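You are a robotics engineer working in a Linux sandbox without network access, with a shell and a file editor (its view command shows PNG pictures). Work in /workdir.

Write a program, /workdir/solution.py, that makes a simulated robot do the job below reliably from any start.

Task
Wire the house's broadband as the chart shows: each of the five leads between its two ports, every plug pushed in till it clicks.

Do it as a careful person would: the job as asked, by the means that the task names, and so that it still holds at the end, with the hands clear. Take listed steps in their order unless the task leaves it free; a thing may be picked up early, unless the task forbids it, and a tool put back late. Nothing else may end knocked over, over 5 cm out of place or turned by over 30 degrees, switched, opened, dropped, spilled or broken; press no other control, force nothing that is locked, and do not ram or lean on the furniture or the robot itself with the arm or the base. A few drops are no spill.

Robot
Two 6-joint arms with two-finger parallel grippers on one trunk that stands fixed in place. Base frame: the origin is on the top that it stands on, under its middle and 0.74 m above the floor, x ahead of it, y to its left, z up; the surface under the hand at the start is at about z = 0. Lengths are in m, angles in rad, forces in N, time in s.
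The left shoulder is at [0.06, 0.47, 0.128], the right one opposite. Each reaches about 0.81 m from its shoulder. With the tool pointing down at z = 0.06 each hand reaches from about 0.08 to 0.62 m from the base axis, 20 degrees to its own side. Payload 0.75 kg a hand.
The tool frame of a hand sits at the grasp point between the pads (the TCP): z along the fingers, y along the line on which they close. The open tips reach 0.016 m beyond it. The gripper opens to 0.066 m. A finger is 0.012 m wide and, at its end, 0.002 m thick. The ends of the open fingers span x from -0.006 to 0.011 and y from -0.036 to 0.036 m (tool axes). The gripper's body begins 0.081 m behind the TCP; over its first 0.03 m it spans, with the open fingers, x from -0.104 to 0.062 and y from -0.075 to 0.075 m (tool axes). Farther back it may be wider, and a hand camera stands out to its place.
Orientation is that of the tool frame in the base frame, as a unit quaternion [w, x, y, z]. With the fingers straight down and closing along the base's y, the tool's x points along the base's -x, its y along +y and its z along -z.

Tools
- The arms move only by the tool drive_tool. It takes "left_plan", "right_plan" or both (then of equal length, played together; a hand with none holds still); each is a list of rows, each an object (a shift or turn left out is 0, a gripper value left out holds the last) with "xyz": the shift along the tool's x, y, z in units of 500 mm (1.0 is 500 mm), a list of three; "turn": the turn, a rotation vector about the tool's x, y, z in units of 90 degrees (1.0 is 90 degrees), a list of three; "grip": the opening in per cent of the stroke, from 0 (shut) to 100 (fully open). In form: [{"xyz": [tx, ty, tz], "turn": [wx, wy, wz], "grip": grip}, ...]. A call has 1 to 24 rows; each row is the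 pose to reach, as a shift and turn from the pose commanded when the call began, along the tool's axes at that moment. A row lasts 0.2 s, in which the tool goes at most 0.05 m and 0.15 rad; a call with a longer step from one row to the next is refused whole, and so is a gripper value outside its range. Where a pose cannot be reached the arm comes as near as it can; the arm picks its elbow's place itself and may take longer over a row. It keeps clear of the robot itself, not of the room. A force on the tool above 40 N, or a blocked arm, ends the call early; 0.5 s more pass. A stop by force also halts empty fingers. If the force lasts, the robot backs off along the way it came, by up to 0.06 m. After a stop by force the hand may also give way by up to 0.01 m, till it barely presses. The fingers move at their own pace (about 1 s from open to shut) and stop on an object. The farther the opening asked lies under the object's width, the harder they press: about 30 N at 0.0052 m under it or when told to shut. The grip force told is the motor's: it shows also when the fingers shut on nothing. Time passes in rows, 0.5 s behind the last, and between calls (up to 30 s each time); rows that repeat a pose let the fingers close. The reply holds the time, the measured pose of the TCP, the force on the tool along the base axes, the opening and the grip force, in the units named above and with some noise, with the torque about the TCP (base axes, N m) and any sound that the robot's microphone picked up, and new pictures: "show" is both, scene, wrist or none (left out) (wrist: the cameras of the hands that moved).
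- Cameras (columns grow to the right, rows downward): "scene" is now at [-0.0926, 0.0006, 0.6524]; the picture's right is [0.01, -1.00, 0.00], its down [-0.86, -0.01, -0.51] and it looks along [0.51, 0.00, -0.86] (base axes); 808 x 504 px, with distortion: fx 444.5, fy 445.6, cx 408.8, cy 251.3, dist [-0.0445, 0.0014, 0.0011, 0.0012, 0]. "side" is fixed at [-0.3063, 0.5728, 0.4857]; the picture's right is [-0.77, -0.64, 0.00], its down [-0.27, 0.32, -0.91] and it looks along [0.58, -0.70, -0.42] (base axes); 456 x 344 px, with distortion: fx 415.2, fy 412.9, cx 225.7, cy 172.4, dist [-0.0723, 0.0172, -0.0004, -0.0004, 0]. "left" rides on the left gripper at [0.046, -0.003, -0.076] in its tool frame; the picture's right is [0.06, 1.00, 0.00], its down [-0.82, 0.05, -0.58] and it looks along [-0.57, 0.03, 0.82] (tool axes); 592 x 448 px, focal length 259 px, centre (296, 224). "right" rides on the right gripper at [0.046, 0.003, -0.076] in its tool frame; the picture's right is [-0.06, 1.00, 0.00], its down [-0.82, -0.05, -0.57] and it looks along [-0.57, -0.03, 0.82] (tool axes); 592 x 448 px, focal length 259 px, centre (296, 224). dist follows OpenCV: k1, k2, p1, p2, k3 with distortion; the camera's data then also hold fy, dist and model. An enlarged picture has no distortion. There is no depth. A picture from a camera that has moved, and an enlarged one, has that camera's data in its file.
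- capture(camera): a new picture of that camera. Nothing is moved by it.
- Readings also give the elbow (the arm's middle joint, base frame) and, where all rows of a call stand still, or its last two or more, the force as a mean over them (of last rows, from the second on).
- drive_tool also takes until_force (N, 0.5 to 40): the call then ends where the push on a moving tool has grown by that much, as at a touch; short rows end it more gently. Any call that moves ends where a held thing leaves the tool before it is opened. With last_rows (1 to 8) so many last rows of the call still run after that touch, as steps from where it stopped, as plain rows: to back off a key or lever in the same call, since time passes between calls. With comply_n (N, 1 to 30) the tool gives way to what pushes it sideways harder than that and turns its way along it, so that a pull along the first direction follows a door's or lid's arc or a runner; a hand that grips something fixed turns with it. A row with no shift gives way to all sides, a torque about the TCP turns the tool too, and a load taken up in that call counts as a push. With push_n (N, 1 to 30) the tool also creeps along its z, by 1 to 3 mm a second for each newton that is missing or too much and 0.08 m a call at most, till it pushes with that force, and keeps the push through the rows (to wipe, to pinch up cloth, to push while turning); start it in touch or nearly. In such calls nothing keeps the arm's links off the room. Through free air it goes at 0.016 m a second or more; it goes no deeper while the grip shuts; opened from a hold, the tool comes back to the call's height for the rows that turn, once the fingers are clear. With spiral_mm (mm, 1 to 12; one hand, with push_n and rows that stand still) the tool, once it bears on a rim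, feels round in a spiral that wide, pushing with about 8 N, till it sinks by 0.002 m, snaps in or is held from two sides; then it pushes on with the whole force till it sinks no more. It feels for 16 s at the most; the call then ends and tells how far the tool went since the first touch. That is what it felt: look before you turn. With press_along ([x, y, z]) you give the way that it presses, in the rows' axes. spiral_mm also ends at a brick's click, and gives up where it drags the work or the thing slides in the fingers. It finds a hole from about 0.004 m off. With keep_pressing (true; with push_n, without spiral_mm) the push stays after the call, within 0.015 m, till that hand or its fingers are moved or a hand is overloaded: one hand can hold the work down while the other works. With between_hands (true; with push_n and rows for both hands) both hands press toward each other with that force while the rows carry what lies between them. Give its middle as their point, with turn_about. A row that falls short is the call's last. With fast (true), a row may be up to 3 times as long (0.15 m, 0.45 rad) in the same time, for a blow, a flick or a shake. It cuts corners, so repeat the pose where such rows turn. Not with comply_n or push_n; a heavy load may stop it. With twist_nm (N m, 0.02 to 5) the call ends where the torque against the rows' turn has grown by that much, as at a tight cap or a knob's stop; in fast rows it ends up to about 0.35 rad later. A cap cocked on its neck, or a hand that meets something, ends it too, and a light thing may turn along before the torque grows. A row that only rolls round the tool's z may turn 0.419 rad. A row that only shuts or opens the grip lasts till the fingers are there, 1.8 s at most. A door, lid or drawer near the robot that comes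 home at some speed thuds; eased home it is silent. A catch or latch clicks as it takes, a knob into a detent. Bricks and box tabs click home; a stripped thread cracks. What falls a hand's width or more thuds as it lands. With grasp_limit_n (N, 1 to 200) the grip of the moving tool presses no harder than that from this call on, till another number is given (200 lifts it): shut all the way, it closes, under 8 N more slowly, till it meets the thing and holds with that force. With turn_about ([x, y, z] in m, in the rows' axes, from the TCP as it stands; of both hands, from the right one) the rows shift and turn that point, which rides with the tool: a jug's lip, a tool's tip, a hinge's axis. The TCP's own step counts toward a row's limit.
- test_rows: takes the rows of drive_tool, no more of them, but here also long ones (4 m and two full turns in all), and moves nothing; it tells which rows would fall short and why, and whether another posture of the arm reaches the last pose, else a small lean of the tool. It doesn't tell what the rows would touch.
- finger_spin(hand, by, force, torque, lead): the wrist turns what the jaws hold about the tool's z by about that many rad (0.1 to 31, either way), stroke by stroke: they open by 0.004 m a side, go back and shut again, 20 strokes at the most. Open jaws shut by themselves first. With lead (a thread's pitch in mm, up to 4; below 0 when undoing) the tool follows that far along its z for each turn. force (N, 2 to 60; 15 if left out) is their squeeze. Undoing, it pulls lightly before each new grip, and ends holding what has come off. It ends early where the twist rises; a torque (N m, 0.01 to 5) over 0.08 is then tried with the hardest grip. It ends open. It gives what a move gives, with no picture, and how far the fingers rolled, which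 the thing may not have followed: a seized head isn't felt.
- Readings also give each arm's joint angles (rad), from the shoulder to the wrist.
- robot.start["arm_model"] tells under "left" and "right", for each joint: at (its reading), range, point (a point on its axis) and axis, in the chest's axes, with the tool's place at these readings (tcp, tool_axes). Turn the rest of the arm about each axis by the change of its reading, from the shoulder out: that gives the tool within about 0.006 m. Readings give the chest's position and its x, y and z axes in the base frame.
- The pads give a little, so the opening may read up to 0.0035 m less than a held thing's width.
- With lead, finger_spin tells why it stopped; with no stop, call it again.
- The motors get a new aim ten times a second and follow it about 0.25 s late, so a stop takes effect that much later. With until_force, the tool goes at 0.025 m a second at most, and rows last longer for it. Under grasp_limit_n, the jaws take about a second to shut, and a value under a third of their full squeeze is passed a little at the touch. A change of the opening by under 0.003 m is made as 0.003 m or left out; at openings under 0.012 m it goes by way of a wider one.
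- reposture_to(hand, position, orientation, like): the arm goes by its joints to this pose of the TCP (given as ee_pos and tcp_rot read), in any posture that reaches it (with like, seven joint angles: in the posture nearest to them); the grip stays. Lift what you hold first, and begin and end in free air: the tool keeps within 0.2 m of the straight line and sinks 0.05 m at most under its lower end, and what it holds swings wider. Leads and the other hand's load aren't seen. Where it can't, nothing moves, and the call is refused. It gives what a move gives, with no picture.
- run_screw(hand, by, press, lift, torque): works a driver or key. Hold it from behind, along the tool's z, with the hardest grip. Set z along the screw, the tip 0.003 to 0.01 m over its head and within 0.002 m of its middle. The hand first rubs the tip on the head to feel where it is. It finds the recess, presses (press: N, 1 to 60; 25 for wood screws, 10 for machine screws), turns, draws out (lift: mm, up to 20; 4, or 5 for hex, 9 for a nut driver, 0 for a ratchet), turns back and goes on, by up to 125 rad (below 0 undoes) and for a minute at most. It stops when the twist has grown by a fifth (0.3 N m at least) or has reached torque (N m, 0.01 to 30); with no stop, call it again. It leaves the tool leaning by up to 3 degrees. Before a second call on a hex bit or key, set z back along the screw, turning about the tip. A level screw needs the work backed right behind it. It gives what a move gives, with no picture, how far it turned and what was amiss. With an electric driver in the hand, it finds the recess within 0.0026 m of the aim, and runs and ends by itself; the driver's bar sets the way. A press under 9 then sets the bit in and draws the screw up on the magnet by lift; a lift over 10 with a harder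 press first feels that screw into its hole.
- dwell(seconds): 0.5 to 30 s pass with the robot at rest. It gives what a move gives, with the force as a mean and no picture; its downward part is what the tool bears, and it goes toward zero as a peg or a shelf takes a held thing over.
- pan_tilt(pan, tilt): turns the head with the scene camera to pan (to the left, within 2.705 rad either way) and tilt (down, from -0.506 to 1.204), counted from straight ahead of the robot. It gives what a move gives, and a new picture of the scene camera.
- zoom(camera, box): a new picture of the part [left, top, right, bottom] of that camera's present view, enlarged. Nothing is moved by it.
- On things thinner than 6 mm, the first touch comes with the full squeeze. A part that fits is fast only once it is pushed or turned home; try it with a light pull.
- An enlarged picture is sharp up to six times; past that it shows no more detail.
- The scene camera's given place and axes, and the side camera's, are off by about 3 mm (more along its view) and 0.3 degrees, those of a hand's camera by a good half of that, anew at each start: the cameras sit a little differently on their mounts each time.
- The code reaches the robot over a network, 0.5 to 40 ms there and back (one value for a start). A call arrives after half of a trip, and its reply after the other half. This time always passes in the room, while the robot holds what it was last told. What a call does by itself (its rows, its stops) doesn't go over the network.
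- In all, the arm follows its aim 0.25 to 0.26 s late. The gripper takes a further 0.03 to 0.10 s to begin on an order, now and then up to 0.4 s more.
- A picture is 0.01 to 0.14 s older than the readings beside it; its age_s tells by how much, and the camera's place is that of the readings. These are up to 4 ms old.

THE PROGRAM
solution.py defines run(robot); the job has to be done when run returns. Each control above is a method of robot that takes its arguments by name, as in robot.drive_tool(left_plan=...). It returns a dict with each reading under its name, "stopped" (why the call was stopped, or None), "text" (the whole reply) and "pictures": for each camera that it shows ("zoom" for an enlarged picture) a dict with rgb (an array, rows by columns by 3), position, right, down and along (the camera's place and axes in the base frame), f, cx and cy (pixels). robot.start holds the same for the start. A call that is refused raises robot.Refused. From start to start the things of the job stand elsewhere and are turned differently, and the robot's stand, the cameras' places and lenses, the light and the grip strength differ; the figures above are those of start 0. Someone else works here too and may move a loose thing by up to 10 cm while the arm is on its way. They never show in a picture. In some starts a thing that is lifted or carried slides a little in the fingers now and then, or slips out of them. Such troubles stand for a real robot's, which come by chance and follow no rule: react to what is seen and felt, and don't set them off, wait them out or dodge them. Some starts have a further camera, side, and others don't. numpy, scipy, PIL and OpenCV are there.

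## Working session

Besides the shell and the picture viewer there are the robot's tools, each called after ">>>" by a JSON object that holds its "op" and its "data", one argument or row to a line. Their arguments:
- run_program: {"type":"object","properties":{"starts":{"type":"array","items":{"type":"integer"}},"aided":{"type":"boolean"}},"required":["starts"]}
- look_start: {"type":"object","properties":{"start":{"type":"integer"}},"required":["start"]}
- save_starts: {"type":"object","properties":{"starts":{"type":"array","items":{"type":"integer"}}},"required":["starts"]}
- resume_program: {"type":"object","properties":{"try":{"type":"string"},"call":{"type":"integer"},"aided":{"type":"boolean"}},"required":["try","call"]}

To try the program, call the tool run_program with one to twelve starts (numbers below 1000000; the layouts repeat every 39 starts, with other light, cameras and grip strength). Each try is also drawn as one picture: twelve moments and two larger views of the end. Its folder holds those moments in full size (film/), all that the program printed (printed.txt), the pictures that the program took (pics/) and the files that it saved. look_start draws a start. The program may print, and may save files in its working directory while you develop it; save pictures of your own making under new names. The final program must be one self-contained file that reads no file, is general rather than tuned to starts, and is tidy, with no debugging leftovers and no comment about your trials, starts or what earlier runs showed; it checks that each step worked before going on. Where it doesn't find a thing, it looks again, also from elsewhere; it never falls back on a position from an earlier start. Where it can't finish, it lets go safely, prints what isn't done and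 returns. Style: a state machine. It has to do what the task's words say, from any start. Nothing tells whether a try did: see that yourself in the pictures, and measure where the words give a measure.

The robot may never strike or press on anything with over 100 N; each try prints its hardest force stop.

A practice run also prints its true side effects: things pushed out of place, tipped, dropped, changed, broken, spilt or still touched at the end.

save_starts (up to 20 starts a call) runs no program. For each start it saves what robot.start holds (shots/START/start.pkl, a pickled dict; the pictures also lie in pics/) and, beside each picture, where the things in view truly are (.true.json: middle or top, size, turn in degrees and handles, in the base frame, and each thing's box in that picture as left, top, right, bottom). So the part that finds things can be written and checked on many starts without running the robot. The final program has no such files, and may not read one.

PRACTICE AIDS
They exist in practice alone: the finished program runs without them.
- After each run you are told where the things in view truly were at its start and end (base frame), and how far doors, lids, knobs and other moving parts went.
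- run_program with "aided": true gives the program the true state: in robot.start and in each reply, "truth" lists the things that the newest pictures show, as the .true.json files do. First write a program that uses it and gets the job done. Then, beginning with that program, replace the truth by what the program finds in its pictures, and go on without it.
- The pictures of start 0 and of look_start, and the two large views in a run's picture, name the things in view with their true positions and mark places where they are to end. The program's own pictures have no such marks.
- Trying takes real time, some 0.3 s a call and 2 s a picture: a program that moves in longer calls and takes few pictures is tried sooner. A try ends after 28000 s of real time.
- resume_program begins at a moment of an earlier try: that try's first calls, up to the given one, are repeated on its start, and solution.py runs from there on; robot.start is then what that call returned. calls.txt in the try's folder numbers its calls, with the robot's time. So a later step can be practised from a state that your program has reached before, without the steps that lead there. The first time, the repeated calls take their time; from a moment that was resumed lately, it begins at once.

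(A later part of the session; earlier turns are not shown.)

```bash
cd /workdir && ls -la . src dev && cat src/a_geom.py src/b_board.py
```

```text
.:
total 64
drwxr-xr-x  8 agent agent  4096 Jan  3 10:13 .
drwxr-xr-x 22 root  root   4096 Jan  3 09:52 ..
drwxr-xr-x  3 agent agent  4096 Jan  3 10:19 dev
drwxr-xr-x  2 agent agent  4096 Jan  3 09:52 pics
drwxr-xr-x  7 agent agent  4096 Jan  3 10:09 runs
drwxr-xr-x 29 agent agent  4096 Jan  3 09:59 shots
-rw-r--r--  1 agent agent 30581 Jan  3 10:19 solution.py
drwxr-xr-x  2 agent agent  4096 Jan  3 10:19 src
drwxr-xr-x  3 agent agent  4096 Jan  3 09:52 start0

dev:
total 212
drwxr-xr-x 3 agent agent   4096 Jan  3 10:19 .
drwxr-xr-x 8 agent agent   4096 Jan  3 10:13 ..
-rw-r--r-- 1 agent agent   1591 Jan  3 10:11 an1.py
-rw-r--r-- 1 agent agent   1085 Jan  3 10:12 an2.py
-rw-r--r-- 1 agent agent    302 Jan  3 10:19 build.py
-rw-r--r-- 1 agent agent 136612 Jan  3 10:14 cal.pkl
-rw-r--r-- 1 agent agent    612 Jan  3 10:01 cam.py
-rw-r--r-- 1 agent agent   1518 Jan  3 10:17 col.py
-rw-r--r-- 1 agent agent   1761 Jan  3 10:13 geo1.py
-rw-r--r-- 1 agent agent   1473 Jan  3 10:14 geo2.py
-rw-r--r-- 1 agent agent   3414 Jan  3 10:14 geo3.py
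-rw-r--r-- 1 agent agent   4825 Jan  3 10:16 geo4.py
-rw-r--r-- 1 agent agent   1021 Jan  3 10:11 kin.py
-rw-r--r-- 1 agent agent   1678 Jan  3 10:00 lib0.py
-rw-r--r-- 1 agent agent    852 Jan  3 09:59 mont.py
-rw-r--r-- 1 agent agent   2516 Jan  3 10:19 t1.py
-rw-r--r-- 1 agent agent    575 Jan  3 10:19 tb.py
drwxr-xr-x 2 agent agent   4096 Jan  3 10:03 v
-rw-r--r-- 1 agent agent   1017 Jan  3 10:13 vis.py

src:
total 44
drwxr-xr-x 2 agent agent 4096 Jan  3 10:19 .
drwxr-xr-x 8 agent agent 4096 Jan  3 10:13 ..
-rw-r--r-- 1 agent agent 7595 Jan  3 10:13 a_geom.py
-rw-r--r-- 1 agent agent 4191 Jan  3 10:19 b_board.py
-rw-r--r-- 1 agent agent 7199 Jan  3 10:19 c_plug.py
-rw-r--r-- 1 agent agent 9078 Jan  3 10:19 e_arm.py
import itertools
import re

import cv2
import numpy as np
from scipy import ndimage
from scipy.spatial import cKDTree
from scipy.spatial.transform import Rotation

MM = 0.001
DEG = np.pi / 180


# ------------------------------------------------------------------ geometry

def rot(vector):
    return Rotation.from_rotvec(vector).as_matrix()


def rotvec(matrix):
    return Rotation.from_matrix(matrix).as_rotvec()


def pose(position=(0, 0, 0), turn=(0, 0, 0)):
    """A 4 x 4 pose from a position and a rotation vector or matrix."""
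    T = np.eye(4)
    T[:3, :3] = turn if np.ndim(turn) == 2 else rot(turn)
    T[:3, 3] = position
    return T


def flat_pose(x, y, z, yaw):
    return pose((x, y, z), (0, 0, yaw))


def inv(T):
    return pose(-T[:3, :3].T @ T[:3, 3], T[:3, :3].T)


def move(T, points):
    return np.asarray(points) @ T[:3, :3].T + T[:3, 3]


def difference(A, B):
    """Shift and turn that take pose A to pose B, along the axes of A."""
    D = inv(A) @ B
    return np.r_[D[:3, 3], rotvec(D[:3, :3])]


def stepped(T, step):
    return T @ pose(step[:3], step[3:])


def yaw_of(T):
    return np.arctan2(T[1, 0], T[0, 0])


def wrap(angle):
    return (angle + np.pi) % (2 * np.pi) - np.pi


def unit(v):
    return v / np.maximum(np.linalg.norm(v, axis=-1, keepdims=True), 1e-12)


def norm(v):
    return np.linalg.norm(v, axis=-1)


def grid(*axes):
    return np.stack(np.meshgrid(*axes, indexing="ij"), -1).reshape(-1, len(axes))


def blur(image, sigma):
    return cv2.GaussianBlur(np.asarray(image, np.float32), (0, 0), sigma)


class View:
    """A picture without distortion, and the pose that is read for its camera."""

    def __init__(self, picture):
        self.rgb = np.asarray(picture["rgb"], np.float32)[..., :3]
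        self.height, self.width = self.rgb.shape[:2]
        self.f = float(picture["f"])
        self.centre = np.array([picture["cx"], picture["cy"]], float) - 0.5
        axes = np.array([picture["right"], picture["down"], picture["along"]], float).T
        self.T = pose(picture["position"], rot(rotvec(axes)))

    def pixels(self, points):
        """Where points, given in the camera's frame, fall in the picture."""
        return self.f * points[..., :2] / np.maximum(points[..., 2:], 1e-3) + self.centre

    def inside(self, pixels, margin=1):
        u, v = pixels[..., 0], pixels[..., 1]
        return (u >= margin) & (u <= self.width - 1 - margin) & (v >= margin) & (v <= self.height - 1 - margin)


def sample(image, pixels):
    """Bilinear samples of an image at an array of (column, row) places."""
    flat = np.asarray(pixels, np.float32).reshape(-1, 2)
    padded = np.zeros((-(-len(flat) // 1024) * 1024, 2), np.float32)
    padded[:len(flat)] = flat
    out = cv2.remap(image, padded.reshape(-1, 1024, 2), None, cv2.INTER_LINEAR, borderMode=cv2.BORDER_REPLICATE)
    return out.reshape((-1,) + image.shape[2:])[:len(flat)].reshape(pixels.shape[:-1] + image.shape[2:])


# -------------------------------------------------------------- edge fitting

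class Edges:
    """Points on a model's edges: place, direction, the side that counts as outward, the step in
    brightness expected that way (0: any change of colour), how far to search at most, and a tag."""

    def __init__(self):
        self.parts = []

    def line(self, start, end, outward, count, step=0, reach=1.0, tag=0):
        start, end = np.array(start, float), np.array(end, float)
        places = start + (end - start) * ((np.arange(count) + 0.5) / count)[:, None]
        self.parts.append(np.c_[places, np.tile(np.r_[unit(end - start), outward, step, reach, tag], (count, 1))])

    def table(self):
        return np.vstack(self.parts) if self.parts else np.zeros((0, 12))


def find_edges(view, T, table, reach, hidden=None):
    """Looks across each model edge for the picture's edge. Gives the image normals, the places found,
    which points could be looked at and which of them showed an edge."""
    points = move(T, table[:, :3])
    pixels = view.pixels(points)
    along = unit(view.pixels(move(T, table[:, :3] + 1e-4 * table[:, 3:6])) - pixels)
    normal = along[:, ::-1] * [1, -1]
    outward = view.pixels(move(T, table[:, :3] + 1e-4 * table[:, 6:9])) - pixels
    normal *= np.where((normal * outward).sum(1) < 0, -1, 1)[:, None]
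    limit = np.maximum(np.minimum(reach, table[:, 10]) * view.f / points[:, 2].clip(0.02), 1.6)
    half = int(min(limit.max(), 40)) + 3
    offsets = np.arange(-half, half + 1.0)
    lines = pixels[:, None] + offsets[:, None] * normal[:, None]
    profile = sum(sample(view.rgb, lines + k * along[:, None]) for k in (-1.2, 0, 1.2)) / 3
    slope = ndimage.gaussian_filter1d(profile, 0.8, axis=1, order=1)
    strength = np.where(table[:, 9:10] == 0, norm(slope) / np.sqrt(3), slope.mean(2) * table[:, 9:10])
    peak = np.zeros(strength.shape, bool)
    peak[:, 1:-1] = (strength[:, 1:-1] >= strength[:, :-2]) & (strength[:, 1:-1] > strength[:, 2:])
    peak &= (np.abs(offsets) <= limit[:, None]) & (strength > 1.5)
    merit = np.where(peak, np.sqrt(strength.clip(0)) * np.exp(-0.7 * (offsets / limit[:, None]) ** 2), 0)
    best = merit.argmax(1).clip(1, len(offsets) - 2)
    rows = np.arange(len(table))
    a, b, c = (strength[rows, best + k] for k in (-1, 0, 1))
    shift = offsets[best] + (0.5 * (a - c) / np.minimum(a - 2 * b + c, -1e-6)).clip(-1, 1)
    visible = view.inside(pixels, 3) & (points[:, 2] > 0.02)
    if hidden is not None:
        visible &= sample(hidden, pixels) < 0.5
    return normal, pixels + shift[:, None] * normal, visible, visible & (merit[rows, best] > 0)


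class Fit:
    """A model's pose in the camera's frame, and how well the picture bears it out."""

    def __init__(self, T, table, visible, agree, information):
        self.T, self.table, self.visible, self.agree, self.information = T, table, visible, agree, information

    def share(self, *tags):
        """The share of the visible edge points, of these tags or of all, that lie on edges."""
        chosen = self.visible & (np.isin(self.table[:, 11], tags) if tags else True)
        return (self.agree & chosen).sum() / max(chosen.sum(), 6)

    def count(self, *tags):
        return int((self.agree & np.isin(self.table[:, 11], tags)).sum())


def fit_edges(view, T, model, prior, reaches, hidden=None):
    """Moves the pose T (model to camera) till the edges of model(T) lie on the picture's.
    prior is (pose, spread or covariance of its six coordinates); reaches are search widths in m."""
    mean, spread = prior
    belief = np.linalg.inv(spread) if np.ndim(spread) == 2 else np.diag(1 / np.square(spread))
    for reach in reaches:
        table = model(T)
        normal, found, visible, seen = find_edges(view, T, table, reach, hidden)
        tolerance = max(0.4 * reach * view.f / max(T[2, 3], 0.03), 0.7)
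        for _ in range(4):
            points = move(T, table[:, :3])
            error = ((found - view.pixels(points)) * normal).sum(1)
            pull = np.c_[normal, -(normal * points[:, :2]).sum(1) / points[:, 2]] * view.f / points[:, 2:]
            pull = pull @ T[:3, :3]
            J = np.c_[pull, np.cross(table[:, :3], pull)]
            weight = seen / (1 + (error / tolerance) ** 2) ** 2 / (2 * tolerance) ** 2
            information = J.T @ (J * weight[:, None])
            T = stepped(T, np.linalg.solve(information + belief, J.T @ (weight * error) + belief @ difference(T, mean)))
    error = ((found - view.pixels(move(T, table[:, :3]))) * normal).sum(1)
    return Fit(T, table, visible, seen & (np.abs(error) < 1.5 * tolerance), information)


# ------------------------------------------------------------------ the board
# Its frame: origin in the middle of the port LAN 2, x into the ports, y to the left, z up.

PORTS = {"LINE": 181.2 * MM, "WAN": 80 * MM}
PORTS.update({f"LAN {k + 1}": (34 - 34 * k) * MM for k in range(4)})
PORTS.update({f"ROOM {k + 1}": (-165.7 - 42 * k) * MM for k in range(4)})
PORT_Y = np.array(list(PORTS.values()))
FACE_STEP = np.array([-1 if name[1:3] == "AN" else 1 for name in PORTS])  # the router's face is the dark one
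PORT_HEIGHT = 0.055
BOARD_ENDS = (-0.345, 0.25)


def port_pose(board, name):
    return board @ pose((0, PORTS[name], 0))


def port_edges(names):
    """The edges of these ports' holes and frames, tagged with the port's number."""
    edges = Edges()
    for number, name in enumerate(PORTS):
        if name not in names:
            continue
        y = PORTS[name]
        for x, w, h, step in ((-0.4 * MM, 6.5 * MM, 4.5 * MM, 1), (0, 11 * MM, 8.5 * MM, FACE_STEP[number])):
            for s in (-1, 1):
                edges.line((x, y + s * w, -0.85 * h), (x, y + s * w, 0.85 * h), (0, s, 0), 8, step, 3 * MM, number)
                edges.line((x, y - 0.85 * w, s * h), (x, y + 0.85 * w, s * h), (0, 0, s), 10, step, 3 * MM, number)
    return edges.table()


def port_scores(view, poses, names, hidden=None):
    """For each pose of the board (to the camera): how well dark holes in even frames show at these ports."""
    chosen = np.array([name in names for name in PORTS])
    spots = np.array([[0, 0], [3, 0], [-3, 0], [9, 0], [-9, 0], [0, 6.7], [0, -6.7],
                      [13.5, 0], [-13.5, 0], [0, -11]]) * MM
    points = np.zeros((chosen.sum(), len(spots), 3), np.float32)
    points[..., 1:] = spots
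    points[..., 1] += PORT_Y[chosen, None]
    poses = poses.astype(np.float32)
    distance = np.abs(poses[len(poses) // 2, 2, 3])
    grey = np.log(blur(view.rgb.mean(2), max(0.6, 0.6 * MM * view.f / distance)) + 8)
    scores = []
    for part in np.array_split(poses, len(poses) // 4000 + 1):
        pixels = view.pixels(np.einsum("nij,pkj->npki", part[:, :3, :3], points, optimize=True)
                             + part[:, None, None, :3, 3])
        tones = sample(grey, pixels)
        usable = view.inside(pixels)
        if hidden is not None:
            usable &= sample(hidden, pixels) < 0.5
        hole, frame, face = tones[..., :3], tones[..., 3:7], tones[..., 7:]
        score = (frame.min(2) - hole.mean(2)).clip(-0.1, 0.5) - np.ptp(frame, axis=2).clip(0, 0.5)
        score += ((face - frame.mean(2, keepdims=True)) * FACE_STEP[chosen, None]).min(2).clip(-0.3, 0.3)
        scores.append((score * usable.all(2)).sum(1))
    return np.concatenate(scores)


def shifted(poses, shifts):
    """Each pose moved by each shift."""
    out = np.repeat(np.asarray(poses), len(shifts), 0)
    out[:, :3, 3] += np.tile(shifts, (len(poses), 1))
    return out


def find_board(view):
    """The board's pose from a picture of the head camera, or None."""
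    to_camera = inv(view.T)
    xs, ys = np.arange(0.25, 0.65, MM), np.arange(-0.6, 0.6, MM)
    places = np.c_[grid(xs, ys), np.full(len(xs) * len(ys), PORT_HEIGHT)]
    grey = np.log(blur(view.rgb.mean(2), 0.7) + 8)

    def tone(dy, dz):
        return sample(grey, view.pixels(move(to_camera, places + [0, dy * MM, dz * MM]))).reshape(len(xs), len(ys))

    frame = np.min([tone(9, 0), tone(-9, 0), tone(0, 6.7), tone(0, -6.7)], 0)
    holes = (frame - np.max([tone(3, 0), tone(-3, 0)], 0)).clip(0, 0.4)
    candidates = []
    for yaw in np.arange(-15, 15.1, 0.4) * DEG:
        total = sum(np.roll(holes, (round(np.sin(yaw) * y / MM), -round(np.cos(yaw) * y / MM)), (0, 1)) for y in PORT_Y)
        i, j = np.unravel_index(total.argmax(), total.shape)
        candidates.append(to_camera @ flat_pose(xs[i], ys[j], PORT_HEIGHT, yaw))
    T = candidates[port_scores(view, np.array(candidates), PORTS).argmax()]
    table = port_edges(PORTS)
    fit = fit_edges(view, T, lambda _: table, (T, [0.01, 0.01, 1e-4, 1e-3, 1e-3, 0.05]), np.array([2.5, 1.5, 1]) * MM)
    found = sum(fit.share(number) > 0.6 for number in range(len(PORTS)))
    return view.T @ fit.T if found >= 7 else None
```

```bash
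cd /workdir && cat src/c_plug.py src/e_arm.py dev/t1.py dev/build.py dev/vis.py
```

```text
# ------------------------------------------------------------------ the plugs
# A plug's frame: origin in the middle of the boot's front face, x to the tip, z on the contacts' side.

NOSE = np.array([[-2, -5.9, -4], [13, 5.9, 4]]) * MM
BOOT = np.array([[-24, -7, -6], [0, 7, 6]]) * MM
TAIL = np.array([[-60, -3.5, -3.5], [-24, 3.5, 3.5]]) * MM
NOSE_LENGTH = NOSE[1, 0]
BOOT_SIDE, BOOT_FRONT, BOOT_BACK, NOSE_SIDE, NOSE_TIP, SLEEVE, CONTACT_SIDE, CONTACT_END = range(8)

# Hues as log(red / green) and log(blue / green), less those of the table top.
HUES = {"grey": (-0.06, 0.13), "blue": (-0.45, 0.62), "green": (-0.60, -0.39),
        "yellow": (0.13, -1.05), "red": (1.0, 0.03)}


def logs(rgb):
    return np.log(np.asarray(rgb, np.float32) + 5)


def hue_of(tones):
    return tones[..., [0, 2]] - tones[..., 1:2]


def likeness(tones, colour):
    """From 0 to 1: how much these tones (logs less the table's) look like a lead's colour."""
    aim = np.array(HUES[colour], np.float32)
    size, hue = norm(aim), hue_of(tones)
    part = hue @ aim / size ** 2
    off = np.abs(hue @ (aim[::-1] * [1, -1]).astype(np.float32)) / size
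    like = ((part - (0.5 if colour == "yellow" else 0.25)) / 0.3).clip(0, 1) * (2 - off / (0.05 + 0.13 * size)).clip(0, 1)
    if colour == "grey":
        like *= (3.2 - part).clip(0, 1) * ((tones[..., 1] + 1.3) / 0.3).clip(0, 1)
    return like


def behind(eye, points, box):
    """Which points this box hides from the eye."""
    rays = eye - points + 1e-9
    a, b = (box[0] - points) / rays, (box[1] - points) / rays
    leave = np.maximum(a, b).min(1)
    return (leave > np.minimum(a, b).max(1)) & (leave > 0.002)


def outline_box(edges, eye, box, radius, tags):
    """Adds the outline of a box with rounded edges; tags are for its long, front and back edges."""
    middle, half = box.mean(0), (box[1] - box[0]) / 2 - radius
    for axis, signs in itertools.product(range(3), itertools.product((-1, 1), repeat=2)):
        corner, along = np.insert(signs, axis, 0), np.eye(3)[axis]
        place = middle + corner * half
        outward = unit(np.cross(along, eye - place))
        outward *= np.sign(outward @ corner)
        tag = tags[0] if axis == 0 else tags[1] if corner[0] > 0 else tags[2]
        if tag is not None and (outward * corner >= 0).all():
            place, span = place + radius * outward, 0.9 * half[axis] * along
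            edges.line(place - span, place + span, outward, 14 if axis == 0 else 9, tag=tag)


def plug_edges(T, contacts=False):
    """The edges that a plug shows to a camera when its pose to the camera is T."""
    eye, edges = inv(T)[:3, 3], Edges()
    outline_box(edges, eye, BOOT, 1.7 * MM, (BOOT_SIDE, BOOT_FRONT, BOOT_BACK))
    outline_box(edges, eye, NOSE, 0.4 * MM, (NOSE_SIDE, NOSE_TIP, None))
    across = unit(np.cross([1, 0, 0], eye))
    for s in (-across, across):
        edges.line([-26 * MM, 0, 0] + 4.5 * MM * s, [-33 * MM, 0, 0] + 3.2 * MM * s, s, 6, tag=SLEEVE)
    if contacts:
        z = 4.05 * MM
        for y, s in itertools.product((np.arange(8) - 3.5) * 1.03 * MM, (-1, 1)):
            side, end = y + s * 0.335 * MM, (10.25 + s * 2.2) * MM
            edges.line((8.7 * MM, side, z), (11.8 * MM, side, z), (0, s, 0), 2, 1, 0.35 * MM, CONTACT_SIDE)
            edges.line((end, y - 1e-5, z), (end, y + 1e-5, z), (s, 0, 0), 1, 1, 0.6 * MM, CONTACT_END)
    table = edges.table()
    points, on_boot = table[:, :3], table[:, 11] <= BOOT_BACK
    hidden = np.where(on_boot, behind(eye, points, NOSE.clip([0, -1, -1], 1)) | behind(eye, points, TAIL),
                      behind(eye, points, BOOT + [[-0.4 * MM], [0.4 * MM]]))
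    return table[~hidden]


class Tones:
    """A picture as tones relative to the table top, smoothed to suit things at this distance."""

    def __init__(self, view, white, distance, hidden=None):
        self.view, self.hidden = view, hidden
        self.image = logs(blur(view.rgb, max(0.6, 0.35 * MM * view.f / distance))) - logs(white)

    def at(self, T, points, shifts=None):
        """Tones at a model's points, for each shift (camera's axes) if given, and whether they are in sight."""
        points = move(T, points).astype(np.float32)
        if shifts is not None:
            points = points + shifts.astype(np.float32)[:, None]
        pixels = self.view.pixels(points).astype(np.float32)
        usable = self.view.inside(pixels)
        if self.hidden is not None:
            usable &= sample(self.hidden, pixels) < 0.5
        return sample(self.image, pixels), usable


def plug_scores(tones, T, shifts, colour, gap=1.3 * MM):
    """How well a plug of this colour shows at pose T, moved by each of the shifts: up to 1."""
    table = plug_edges(T)[::2]
    tag = table[:, 11]
    inner, usable = tones.at(T, table[:, :3] - gap * table[:, 6:9], shifts)
    outer, _ = tones.at(T, table[:, :3] + gap * table[:, 6:9], shifts)
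    on_nose = np.isin(tag, (NOSE_SIDE, NOSE_TIP))
    fits = np.where(on_nose, np.maximum(likeness(inner, "grey"), 0.5 * (tag == NOSE_TIP)), likeness(inner, colour))
    step = inner - outer
    contrast = (norm(hue_of(step)) / np.where(on_nose, 0.12, 0.6 * norm(np.array(HUES[colour]))))
    contrast = np.maximum(contrast, np.abs(step[..., 1]) / (0.3 if colour == "grey" else 0.8)).clip(0, 1)
    score = (fits * (0.25 + 0.75 * contrast) * usable).mean(1)
    nose, _ = tones.at(T, grid([3.5 * MM, 6.5 * MM], [-2.5 * MM, 2.5 * MM], [3 * MM]), shifts)
    boot, _ = tones.at(T, grid(np.array([-20, -12, -4]) * MM, [-3.5 * MM, 3.5 * MM], [5 * MM]), shifts)
    paler = ((nose[..., 2].mean(1) - np.median(boot[..., 2], 1)) / (0.1 if colour == "blue" else 0.25)).clip(0, 1)
    return 0.6 * score + 0.2 * likeness(boot, colour).mean(1) + 0.2 * likeness(nose, "grey").mean(1) * paler


def contacts_shown(tones, T):
    """How much darker, in blue, the place of the contacts is than the nose behind it."""
    across = np.linspace(-3.3, 3.3, 12) * MM
    pad, _ = tones.at(T, grid(np.array([9.5, 10.3, 11.1]) * MM, across, [4 * MM]))
    bare, _ = tones.at(T, grid(np.array([5.5, 6.5]) * MM, across, [4 * MM]))
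    return float(np.median(bare[:, 2]) - pad[:, 2].mean())


def best_poses(tones, poses, shifts, colour, count):
    """The best few (score, pose) among the poses moved by the shifts, no two of them alike."""
    found = []
    for T in poses:
        scores = plug_scores(tones, T, shifts, colour)
        found.append((float(scores.max()), pose(shifts[scores.argmax()]) @ T))
    kept = []
    for score, T in sorted(found, key=lambda entry: -entry[0]):
        if all(norm(difference(T, other) * [1, 1, 1, 0.02, 0.02, 0.02]) > 2.5 * MM for _, other in kept):
            kept.append((score, T))
    return kept[:count]


def fit_plug(tones, T, spread, contacts):
    """Refines a plug's pose; spread tells how far each coordinate may be off."""
    view, prior = tones.view, (T, np.array(spread, float))
    fit = fit_edges(view, T, plug_edges, prior, np.array([1.8, 1.3, 0.9, 0.6]) * MM, tones.hidden)
    if contacts and contacts_shown(tones, fit.T) > 0.15:
        fit = fit_edges(view, fit.T, lambda P: plug_edges(P, True), prior, np.array([0.6, 0.4, 0.3]) * MM, tones.hidden)
    return fit


# ------------------------------------------------------------------- the arms

JOINTS = [0, 1, 3, 4, 5, 6]                                      # the six that move, of the seven that are read
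LEAD_BACK = np.array([-2.5, -14, -9, -4, -4.5, -3.5]) * MM        # how far a joint's aim leads it when it turns back,
LEAD_ON = np.array([2.5, 7, 9, 3, 4.5, 3.5]) * MM                 # and when it turns on (rad)
OPEN = 0.066
FINGER_TIP = np.array([[8.5, 0, 16], [-1.5, 0, 16]]) * MM         # the corners of a finger's end, tool frame


class Trouble(Exception):
    """A step did not work."""


def tool_turn(lean):
    """The tool's axes with the fingers down and leaning forward by this angle."""
    return rot((0, -lean, 0)) @ np.diag([-1.0, 1.0, -1.0])


class Chain:
    """The kinematics of an arm."""

    def __init__(self, model, chest):
        self.at = np.array(model["at"])[JOINTS]
        self.limits = np.array(model["range"])[JOINTS]
        self.points = move(chest, np.array(model["point"])[JOINTS])
        self.axes = unit(np.array(model["axis"])[JOINTS]) @ chest[:3, :3].T
        self.tool = chest @ pose(model["tcp"], rotvec(np.array(model["tool_axes"]).T))

    def forward(self, q):
        """The tool's pose and its Jacobian, in the base's axes."""
        T, axes, points = np.eye(4), [], []
        for turn, axis, point in zip(rot(self.axes * (q - self.at)[:, None]), self.axes, self.points):
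            axes.append(T[:3, :3] @ axis)
            points.append(move(T, point))
            T = T @ pose(point - turn @ point, turn)
        T = T @ self.tool
        return T, np.c_[np.cross(axes, T[:3, 3] - np.array(points)), axes].T

    def inverse(self, T, q):
        """The joint angles for a pose, found from q on, or None."""
        for _ in range(40):
            now, J = self.forward(q)
            error = np.r_[T[:3, 3] - now[:3, 3], rotvec(T[:3, :3] @ now[:3, :3].T)]
            if norm(error) < 1e-5:
                return q
            step = np.linalg.solve(J.T @ J + 1e-4 * np.eye(6), J.T @ error)
            q = (q + step * min(1, 0.4 / norm(step))).clip(*self.limits.T)
        return None


class Arm:
    """One arm. Poses passed in and out are true ones: the readings, corrected by what the hand's camera has seen."""

    def __init__(self, robot, side):
        self.robot, self.side = robot, side
        self.sign = 1 if side == "left" else -1
        start = robot.start
        chest = pose(start["chest position"], np.array(start["chest axes"]).T)
        self.chain = Chain(start["arm_model"][side], chest)
        self.offset, self.twist = np.zeros(3), np.eye(3)
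        self.note(start)
        self.aim = self.read
        camera = View(start["pictures"][side] if side in start["pictures"] else self.picture())
        self.camera = inv(self.read) @ camera.T
        self.frame = (camera.f, camera.centre + 0.5, camera.width, camera.height)
        self.white = None

    def note(self, reply):
        side = self.side
        w, x, y, z = reply[side + "_tcp_rot"]
        self.reply = reply
        self.read = pose(reply[side + "_ee_pos"], Rotation.from_quat([x, y, z, w]).as_matrix())
        self.q = np.array(reply[side + "_joint angles"])[JOINTS]
        self.force = np.array(reply[side + "_wrist_force"], float)
        self.width = reply[side + "_gripper_width"]

    def true(self, T):
        return pose(T[:3, 3] + self.offset, T[:3, :3] @ self.twist)

    def as_read(self, T):
        return pose(T[:3, 3] - self.offset, T[:3, :3] @ self.twist.T)

    @property
    def tool(self):
        return self.true(self.read)

    def correct(self, truly):
        """Takes note that the tool truly is at this pose."""
        self.offset = truly[:3, 3] - self.read[:3, 3]
        self.twist = self.read[:3, :3].T @ truly[:3, :3]

    def drive(self, aims, opening=None, **options):
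        """Sends the motors through these aims (as read), a row each. Tells why it was stopped, if it was."""
        for first in range(0, len(aims), 24):
            part = aims[first:first + 24]
            rows = []
            for aim in part:
                step = difference(self.aim, aim)
                rows.append({"xyz": (step[:3] / 0.5).tolist(), "turn": (step[3:] / (np.pi / 2)).tolist()})
                if opening is not None:
                    rows[-1]["grip"] = float(np.clip(100 * opening / OPEN, 0, 100))
            self.note(self.robot.drive_tool(**{self.side + "_plan": rows}, **options))
            if self.reply["stopped"]:
                way = [stepped(a, t * difference(a, b)) for a, b in zip([self.aim] + part, part)
                       for t in np.linspace(0, 1, 21)]
                self.aim = min(way, key=lambda T: norm(difference(T, self.read) * [1, 1, 1, 0.1, 0.1, 0.1]))
                return self.reply["stopped"]
            self.aim = part[-1]
        return None

    def line(self, start, end, pace):
        step = difference(start, end)
        rows = int(max(1, np.ceil(norm(step[:3]) / pace), np.ceil(norm(step[3:]) / min(0.13, 6 * pace))))
        return [stepped(start, step * k / rows) for k in range(1, rows + 1)]

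    def go(self, *targets, pace=0.035, opening=None, **options):
        """Moves in straight lines through the targets."""
        aims = [self.aim]
        for target in targets:
            aims += self.line(aims[-1], self.as_read(target), pace)
        return self.drive(aims[1:], opening, **options)

    def grip(self, opening):
        self.drive([self.aim], opening)

    def joints(self):
        q = self.chain.inverse(self.read, self.q)
        return self.q if q is None else (q + self.q) / 2 if norm(q - self.q) < 0.004 else self.q

    def nudge(self, held, target, allowance, **options):
        """One move against the joints' friction that brings a frame held in the tool toward the target.
        allowance is the error that matters along and about each of that frame's axes."""
        q = self.joints()
        aim = self.chain.inverse(self.aim, q)
        if aim is None:
            aim = q
        at, J = self.chain.forward(q)
        here = self.tool @ held
        lever = here[:3, 3] - self.tool[:3, 3]
        J = np.r_[here[:3, :3].T @ (J[:3] + np.cross(J[3:].T, lever).T), here[:3, :3].T @ J[3:]] / allowance[:, None]
        wanted = difference(here, target) / allowance
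        lead, best = aim - q, None
        for moving in itertools.product((False, True), repeat=6):
            used = np.flatnonzero(moving)
            if len(used) == 0:
                continue
            turn = np.zeros(6)
            turn[used] = np.linalg.solve(J[:, used].T @ J[:, used] + 100 * np.eye(len(used)), J[:, used].T @ wanted)
            slack = np.where(turn > 0, (LEAD_ON - lead).clip(0, None), (LEAD_BACK - lead).clip(None, 0)) * moving
            doubt = (1.2 * MM + 0.25 * np.abs(slack)) * moving
            cost = norm(J @ turn - wanted) ** 2 + ((norm(J.T) * doubt) ** 2).sum()
            if best is None or cost < best[0]:
                best = cost, turn + slack
        change = inv(self.chain.forward(aim)[0]) @ self.chain.forward(aim + best[1])[0]
        return self.drive(self.line(self.aim, self.aim @ change, 0.008), **options)

    def settle(self, held, target, allowance, tries=8):
        """Nudges till the held frame is within the allowance of the target; tells whether it got there."""
        allowance = np.array(allowance, float)
        for _ in range(tries):
            if (np.abs(difference(self.tool @ held, target)) <= allowance).all():
                return True
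            if self.nudge(held, target, allowance):
                return False
        return bool((np.abs(difference(self.tool @ held, target)) <= allowance).all())

    def picture(self):
        reply = self.robot.capture(camera=self.side)
        self.note(reply)
        return reply["pictures"][self.side]

    def look(self, at=None, zoom=1.0):
        """A picture of the hand's camera, enlarged about a point, with the mask of what the fingers hide."""
        if at is None:
            view = View(self.picture())
        else:
            f, centre, width, height = self.frame
            point = move(inv(self.tool @ self.camera), at)
            half = np.array([width, height]) / (2 * zoom)
            middle = (centre + f * point[:2] / max(point[2], 0.02)).clip(half, [width, height] - half)
            reply = self.robot.zoom(camera=self.side, box=np.r_[middle - half, middle + half].round().astype(int).tolist())
            view = View(reply["pictures"]["zoom"])
        view.T = self.tool @ self.camera
        hidden = np.zeros((view.height, view.width), np.uint8)
        inner = self.width / 2 / MM - 0.3
        finger = np.array([[9.5, inner, 16.5], [-2, inner, 16.5], [-17.5, inner, -70], [-17.5, inner + 200, -70],
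                           [22, inner + 200, -40]]) * MM
        for s in (-1, 1):
            outline = view.pixels(move(inv(self.camera), finger * [1, s, 1]))
            cv2.fillPoly(hidden, [outline.round().astype(np.int32)], 1)
        return view, hidden.astype(np.float32)
import pickle
np.set_printoptions(precision=2,suppress=True,linewidth=170)
LOG=open('log.txt','w')
def log(*a): print(*a,file=LOG,flush=True)
def head_zoom(robot,ref,pts):
    px=View(ref).pixels(move(inv(View(ref).T),pts))
    lo,hi=px.min(0),px.max(0); size=np.array([808,504.]); half=size/2*min(1,max(((hi-lo)/size).max(),1/6))
    mid=((lo+hi)/2).clip(half,size-half)
    return robot.zoom(camera='scene',box=np.r_[mid-half,mid+half].round().astype(int).tolist())
def run(robot):
    L,R=Arm(robot,'left'),Arm(robot,'right')
    for A in(L,R): A.go(pose((0.24,A.sign*0.45,0.22),tool_turn(0)))
    ref=robot.pan_tilt(pan=0,tilt=0.9)['pictures']['scene']
    data={}
    r=head_zoom(robot,ref,grid([.33,.53],[-.42,.38],[PORT_HEIGHT]));v=View(r['pictures']['zoom'])
    B=find_board(v); log('board',None if B is None else (B[:3,3]*1000,yaw_of(B)/DEG))
    for ys in([-.5,.04],[-.04,.5]): r=head_zoom(robot,ref,grid([.06,.52],ys,[0]))
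    truth=robot.capture(camera='scene')['truth']
    head_zoom(robot,ref,move(B,grid([.17,.25],[-.32,.2],[0.0,.3])))
    things=truth['things'] if isinstance(truth,dict) else truth
    data['truth']=things;data['B']=B;data['hand']=[]
    for A in(L,R):
        y=0.02 if A is L else -0.2287
        T=B@pose((-.06,y,.02),tool_turn(25*DEG))
        A.go(pose((0,0,.07))@T,T);A.settle(np.eye(4),T,[.002]*3+[.03]*3)
        view,h=A.look();data['hand'].append(('board',A.side,view,h,A.tool,A.camera))
        view,h=A.look(move(B,[0,y,0]),2);data['hand'].append(('board',A.side,view,h,A.tool,A.camera))
        A.go(pose((-.03,0,.02))@T)
        for t in things:
            if 'plug' in t['name'] and t['centre'][1]*A.sign>0:
                P=flat_pose(*t['centre'],(t['yaw']+90)*DEG)@pose((.0105,0,0))
                T=P@pose((-.015+.005,0,.012+.022),tool_turn(30*DEG))
                A.go(pose((0,0,.03))@A.tool,pose((0,0,.03))@T,T,opening=.04)
                for k in range(8):
                    e=difference(A.tool,T);log('  ',e[:3]*1000,e[3:]/DEG)
                    if A.settle(np.eye(4),T,[.5*MM,.5*MM,1*MM]+[.02]*3,1): break
                log('end',k,difference(A.tool,T)*1000)
                view,h=A.look(move(P,[-.012,0,0]),2.5);data['hand'].append((t['name'],A.side,view,h,A.tool,A.camera,P))
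        A.go(pose((0,0,.08))@A.tool,pose((0.24,A.sign*0.45,0.22),tool_turn(0)),opening=OPEN)
    data['hand']=[(d[0],d[1],{**d[2].__dict__,'rgb':d[2].rgb.astype(np.uint8)},d[3].astype(np.uint8))+d[4:] for d in data['hand']]
    pickle.dump(data,open('data.pkl','wb'))
import sys,glob
parts=[open(f).read() for f in sorted(glob.glob('/workdir/src/*.py'))]
extra=[open('/workdir/dev/'+f).read() for f in sys.argv[1:]]
open('/workdir/solution.py','w').write(''.join(parts)+''.join('\n\n'+e for e in extra))
compile(open('/workdir/solution.py').read(),'solution.py','exec')
import sys,json,glob,os,pickle
sys.path.insert(0,'/workdir/dev')
import numpy as np,cv2
from mont import mont
np.set_printoptions(precision=2,suppress=True,linewidth=170)
def loadpic(p):
    p=p[:-4] if p.endswith('.png') else p
    d=json.load(open(p+'.json')); d['rgb']=cv2.imread(p+'.png')[...,::-1].copy(); return d
def src(*names):
    g={}
    for f in sorted(glob.glob('/workdir/src/*.py')):
        if not names or any(n in f for n in names): exec(compile(open(f).read(),f,'exec'),g)
    return g
def draw(view,fit,scale=1,im=None):
    if im is None:
        im=np.ascontiguousarray(view.rgb[...,::-1].astype(np.uint8))
        if scale!=1: im=cv2.resize(im,None,fx=scale,fy=scale,interpolation=cv2.INTER_CUBIC)
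    px=view.pixels(fit.table[:,:3]@fit.T[:3,:3].T+fit.T[:3,3])
    for p,v,a in zip(px,fit.visible,fit.agree):
        p=(p+.5)*scale-.5
        if abs(p).max()<5000: cv2.circle(im,(int(p[0]*8),int(p[1]*8)),10,(0,255,0) if a else (255,0,255) if v else (255,128,0),-1,cv2.LINE_AA,3)
    return im
```

>>> {"op": "run_program", "data": {
  "starts": [0,1,2,6],
  "aided": true
}}

```text
start 0: the program crashed; ended at 12 s after 12 calls; force stops 0; side effects: none; picture: runs/007_start0/film.png
truly, at the start (base frame, m): grey lead middle [0.264, 0.288, 0.003]; grey plug middle [0.388, 0.25, 0.006], turned -123.0 degrees; grey plug middle [0.349, 0.19, 0.006], turned -123.0 degrees; blue lead middle [0.191, -0.079, 0.004]; blue plug middle [0.323, -0.053, 0.006], turned -94.0 degrees; blue plug middle [0.306, -0.123, 0.006], turned -90.0 degrees; green lead middle [0.232, 0.116, 0.003]; green plug middle [0.359, 0.091, 0.006], turned -117.0 degrees; green plug middle [0.326, 0.027, 0.006], turned -117.0 degrees; yellow lead middle [0.129, -0.194, 0.003]; yellow plug middle [0.258, -0.195, 0.006], turned -106.0 degrees; yellow plug middle [0.238, -0.264, 0.006], turned -107.0 degrees; red lead middle [0.246, -0.072, 0.003]; red plug middle [0.37, -0.037, 0.006], turned -91.0 degrees; red plug middle [0.37, -0.109, 0.006], turned -91.0 degrees; wiring chart middle [0.642, -0.084, 0.173], turned -90.0 degrees
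truly, at the end (base frame, m): grey lead middle [0.264, 0.288, 0.003]; grey plug middle [0.388, 0.25, 0.006], turned -123.0 degrees; grey plug middle [0.349, 0.19, 0.006], turned -123.0 degrees; blue lead middle [0.191, -0.079, 0.004]; blue plug middle [0.323, -0.053, 0.006], turned -94.0 degrees; blue plug middle [0.306, -0.123, 0.006], turned -90.0 degrees; green lead middle [0.232, 0.116, 0.003]; green plug middle [0.359, 0.091, 0.006], turned -117.0 degrees; green plug middle [0.326, 0.027, 0.006], turned -117.0 degrees; yellow lead middle [0.129, -0.194, 0.003]; yellow plug middle [0.258, -0.195, 0.006], turned -106.0 degrees; yellow plug middle [0.238, -0.264, 0.006], turned -107.0 degrees; red lead middle [0.246, -0.072, 0.003]; red plug middle [0.37, -0.037, 0.006], turned -91.0 degrees; red plug middle [0.37, -0.109, 0.006], turned -91.0 degrees; wiring chart middle [0.642, -0.084, 0.173], turned -90.0 degrees
Traceback (most recent call last):
  File "solution.py", line 641, in run
    view,h=A.look();data['hand'].append(('board',A.side,view,h,A.tool,A.camera))
           ~~~~~~^^
  File "solution.py", line 597, in look
    view = View(self.picture())
                ~~~~~~~~~~~~^^
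  File "solution.py", line 591, in picture
    self.note(reply)
    ~~~~~~~~~^^^^^^^
  File "solution.py", line 492, in note
    w, x, y, z = reply[side + "_tcp_rot"]
                 ~~~~~^^^^^^^^^^^^^^^^^^^
KeyError: 'left_tcp_rot'

start 1: the program crashed; ended at 11 s after 12 calls; force stops 0; side effects: none; picture: runs/007_start1/film.png
truly, at the start (base frame, m): grey lead middle [0.323, 0.365, 0.003]; grey plug middle [0.447, 0.401, 0.006], turned -90.0 degrees; grey plug middle [0.447, 0.329, 0.006], turned -90.0 degrees; blue lead middle [0.186, 0.013, 0.004]; blue plug middle [0.312, 0.052, 0.006], turned -85.0 degrees; blue plug middle [0.308, -0.012, 0.007], turned -86.0 degrees; green lead middle [0.265, 0.123, 0.003]; green plug middle [0.366, 0.205, 0.006], turned -67.0 degrees; green plug middle [0.393, 0.138, 0.006], turned -67.0 degrees; yellow lead middle [0.201, -0.24, 0.003]; yellow plug middle [0.3, -0.157, 0.006], turned -66.0 degrees; yellow plug middle [0.329, -0.222, 0.006], turned -66.0 degrees; red lead middle [0.292, -0.036, 0.003]; red plug middle [0.393, 0.045, 0.006], turned -67.0 degrees; red plug middle [0.421, -0.022, 0.006], turned -67.0 degrees; wiring chart middle [0.696, 0.065, 0.173], turned -90.0 degrees
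truly, at the end (base frame, m): grey lead middle [0.323, 0.365, 0.003]; grey plug middle [0.447, 0.401, 0.006], turned -90.0 degrees; grey plug middle [0.447, 0.329, 0.006], turned -90.0 degrees; blue lead middle [0.186, 0.013, 0.004]; blue plug middle [0.312, 0.052, 0.006], turned -85.0 degrees; blue plug middle [0.308, -0.012, 0.007], turned -86.0 degrees; green lead middle [0.265, 0.123, 0.003]; green plug middle [0.366, 0.205, 0.006], turned -67.0 degrees; green plug middle [0.393, 0.138, 0.006], turned -67.0 degrees; yellow lead middle [0.201, -0.24, 0.003]; yellow plug middle [0.3, -0.157, 0.006], turned -66.0 degrees; yellow plug middle [0.329, -0.222, 0.006], turned -66.0 degrees; red lead middle [0.292, -0.036, 0.003]; red plug middle [0.393, 0.045, 0.006], turned -67.0 degrees; red plug middle [0.421, -0.022, 0.006], turned -67.0 degrees; wiring chart middle [0.696, 0.065, 0.173], turned -90.0 degrees
Traceback (most recent call last):
  File "solution.py", line 641, in run
    view,h=A.look();data['hand'].append(('board',A.side,view,h,A.tool,A.camera))
           ~~~~~~^^
  File "solution.py", line 597, in look
    view = View(self.picture())
                ~~~~~~~~~~~~^^
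  File "solution.py", line 591, in picture
    self.note(reply)
    ~~~~~~~~~^^^^^^^
  File "solution.py", line 492, in note
    w, x, y, z = reply[side + "_tcp_rot"]
                 ~~~~~^^^^^^^^^^^^^^^^^^^
KeyError: 'left_tcp_rot'

start 2: the program crashed; ended at 12 s after 11 calls; force stops 0; side effects: none; picture: runs/007_start2/film.png
truly, at the start (base frame, m): grey lead middle [0.308, 0.237, 0.003]; grey plug middle [0.437, 0.244, 0.006], turned -103.0 degrees; grey plug middle [0.421, 0.174, 0.006], turned -103.0 degrees; blue lead middle [0.162, -0.052, 0.003]; blue plug middle [0.292, -0.046, 0.006], turned -103.0 degrees; blue plug middle [0.274, -0.116, 0.007], turned -103.0 degrees; green lead middle [0.274, 0.093, 0.003]; green plug middle [0.403, 0.106, 0.006], turned -100.0 degrees; green plug middle [0.39, 0.035, 0.006], turned -101.0 degrees; yellow lead middle [0.299, -0.355, 0.003]; yellow plug middle [0.425, -0.326, 0.006], turned -93.0 degrees; yellow plug middle [0.421, -0.397, 0.006], turned -93.0 degrees; red lead middle [0.308, -0.126, 0.003]; red plug middle [0.436, -0.104, 0.006], turned -96.0 degrees; red plug middle [0.428, -0.176, 0.006], turned -96.0 degrees; wiring chart middle [0.698, -0.05, 0.173], turned -90.0 degrees
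truly, at the end (base frame, m): grey lead middle [0.308, 0.237, 0.003]; grey plug middle [0.437, 0.244, 0.006], turned -103.0 degrees; grey plug middle [0.421, 0.174, 0.006], turned -103.0 degrees; blue lead middle [0.162, -0.052, 0.003]; blue plug middle [0.292, -0.046, 0.006], turned -103.0 degrees; blue plug middle [0.274, -0.116, 0.007], turned -103.0 degrees; green lead middle [0.274, 0.093, 0.003]; green plug middle [0.403, 0.106, 0.006], turned -100.0 degrees; green plug middle [0.39, 0.035, 0.006], turned -101.0 degrees; yellow lead middle [0.299, -0.355, 0.003]; yellow plug middle [0.425, -0.326, 0.006], turned -93.0 degrees; yellow plug middle [0.421, -0.397, 0.006], turned -93.0 degrees; red lead middle [0.308, -0.126, 0.003]; red plug middle [0.436, -0.104, 0.006], turned -96.0 degrees; red plug middle [0.428, -0.176, 0.006], turned -96.0 degrees; wiring chart middle [0.698, -0.05, 0.173], turned -90.0 degrees
Traceback (most recent call last):
  File "solution.py", line 641, in run
    view,h=A.look();data['hand'].append(('board',A.side,view,h,A.tool,A.camera))
           ~~~~~~^^
  File "solution.py", line 597, in look
    view = View(self.picture())
                ~~~~~~~~~~~~^^
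  File "solution.py", line 591, in picture
    self.note(reply)
    ~~~~~~~~~^^^^^^^
  File "solution.py", line 492, in note
    w, x, y, z = reply[side + "_tcp_rot"]
                 ~~~~~^^^^^^^^^^^^^^^^^^^
KeyError: 'left_tcp_rot'

start 6: the program crashed; ended at 11 s after 11 calls; force stops 0; side effects: none; picture: runs/007_start6/film.png
truly, at the start (base frame, m): grey lead middle [0.308, 0.316, 0.003]; grey plug middle [0.438, 0.311, 0.006], turned -108.0 degrees; grey plug middle [0.415, 0.243, 0.006], turned -108.0 degrees; blue lead middle [0.182, -0.04, 0.003]; blue plug middle [0.309, -0.012, 0.006], turned -91.0 degrees; blue plug middle [0.304, -0.083, 0.006], turned -94.0 degrees; green lead middle [0.273, 0.157, 0.003]; green plug middle [0.403, 0.2, 0.006], turned -81.0 degrees; green plug middle [0.39, 0.13, 0.006], turned -83.0 degrees; yellow lead middle [0.19, -0.246, 0.003]; yellow plug middle [0.314, -0.209, 0.006], turned -89.0 degrees; yellow plug middle [0.315, -0.281, 0.006], turned -89.0 degrees; red lead middle [0.242, 0.041, 0.003]; red plug middle [0.346, 0.07, 0.006], turned -100.0 degrees; red plug middle [0.383, -0.001, 0.006], turned -99.0 degrees; wiring chart middle [0.7, -0.005, 0.173], turned -90.0 degrees
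truly, at the end (base frame, m): grey lead middle [0.308, 0.316, 0.003]; grey plug middle [0.438, 0.311, 0.006], turned -108.0 degrees; grey plug middle [0.415, 0.243, 0.006], turned -108.0 degrees; blue lead middle [0.182, -0.04, 0.003]; blue plug middle [0.309, -0.012, 0.006], turned -91.0 degrees; blue plug middle [0.304, -0.083, 0.006], turned -94.0 degrees; green lead middle [0.273, 0.157, 0.003]; green plug middle [0.403, 0.2, 0.006], turned -81.0 degrees; green plug middle [0.39, 0.13, 0.006], turned -83.0 degrees; yellow lead middle [0.19, -0.246, 0.003]; yellow plug middle [0.314, -0.209, 0.006], turned -89.0 degrees; yellow plug middle [0.315, -0.281, 0.006], turned -89.0 degrees; red lead middle [0.242, 0.041, 0.003]; red plug middle [0.346, 0.07, 0.006], turned -100.0 degrees; red plug middle [0.383, -0.001, 0.006], turned -99.0 degrees; wiring chart middle [0.7, -0.005, 0.173], turned -90.0 degrees
Traceback (most recent call last):
  File "solution.py", line 641, in run
    view,h=A.look();data['hand'].append(('board',A.side,view,h,A.tool,A.camera))
           ~~~~~~^^
  File "solution.py", line 597, in look
    view = View(self.picture())
                ~~~~~~~~~~~~^^
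  File "solution.py", line 591, in picture
    self.note(reply)
    ~~~~~~~~~^^^^^^^
  File "solution.py", line 492, in note
    w, x, y, z = reply[side + "_tcp_rot"]
                 ~~~~~^^^^^^^^^^^^^^^^^^^
KeyError: 'left_tcp_rot'
```

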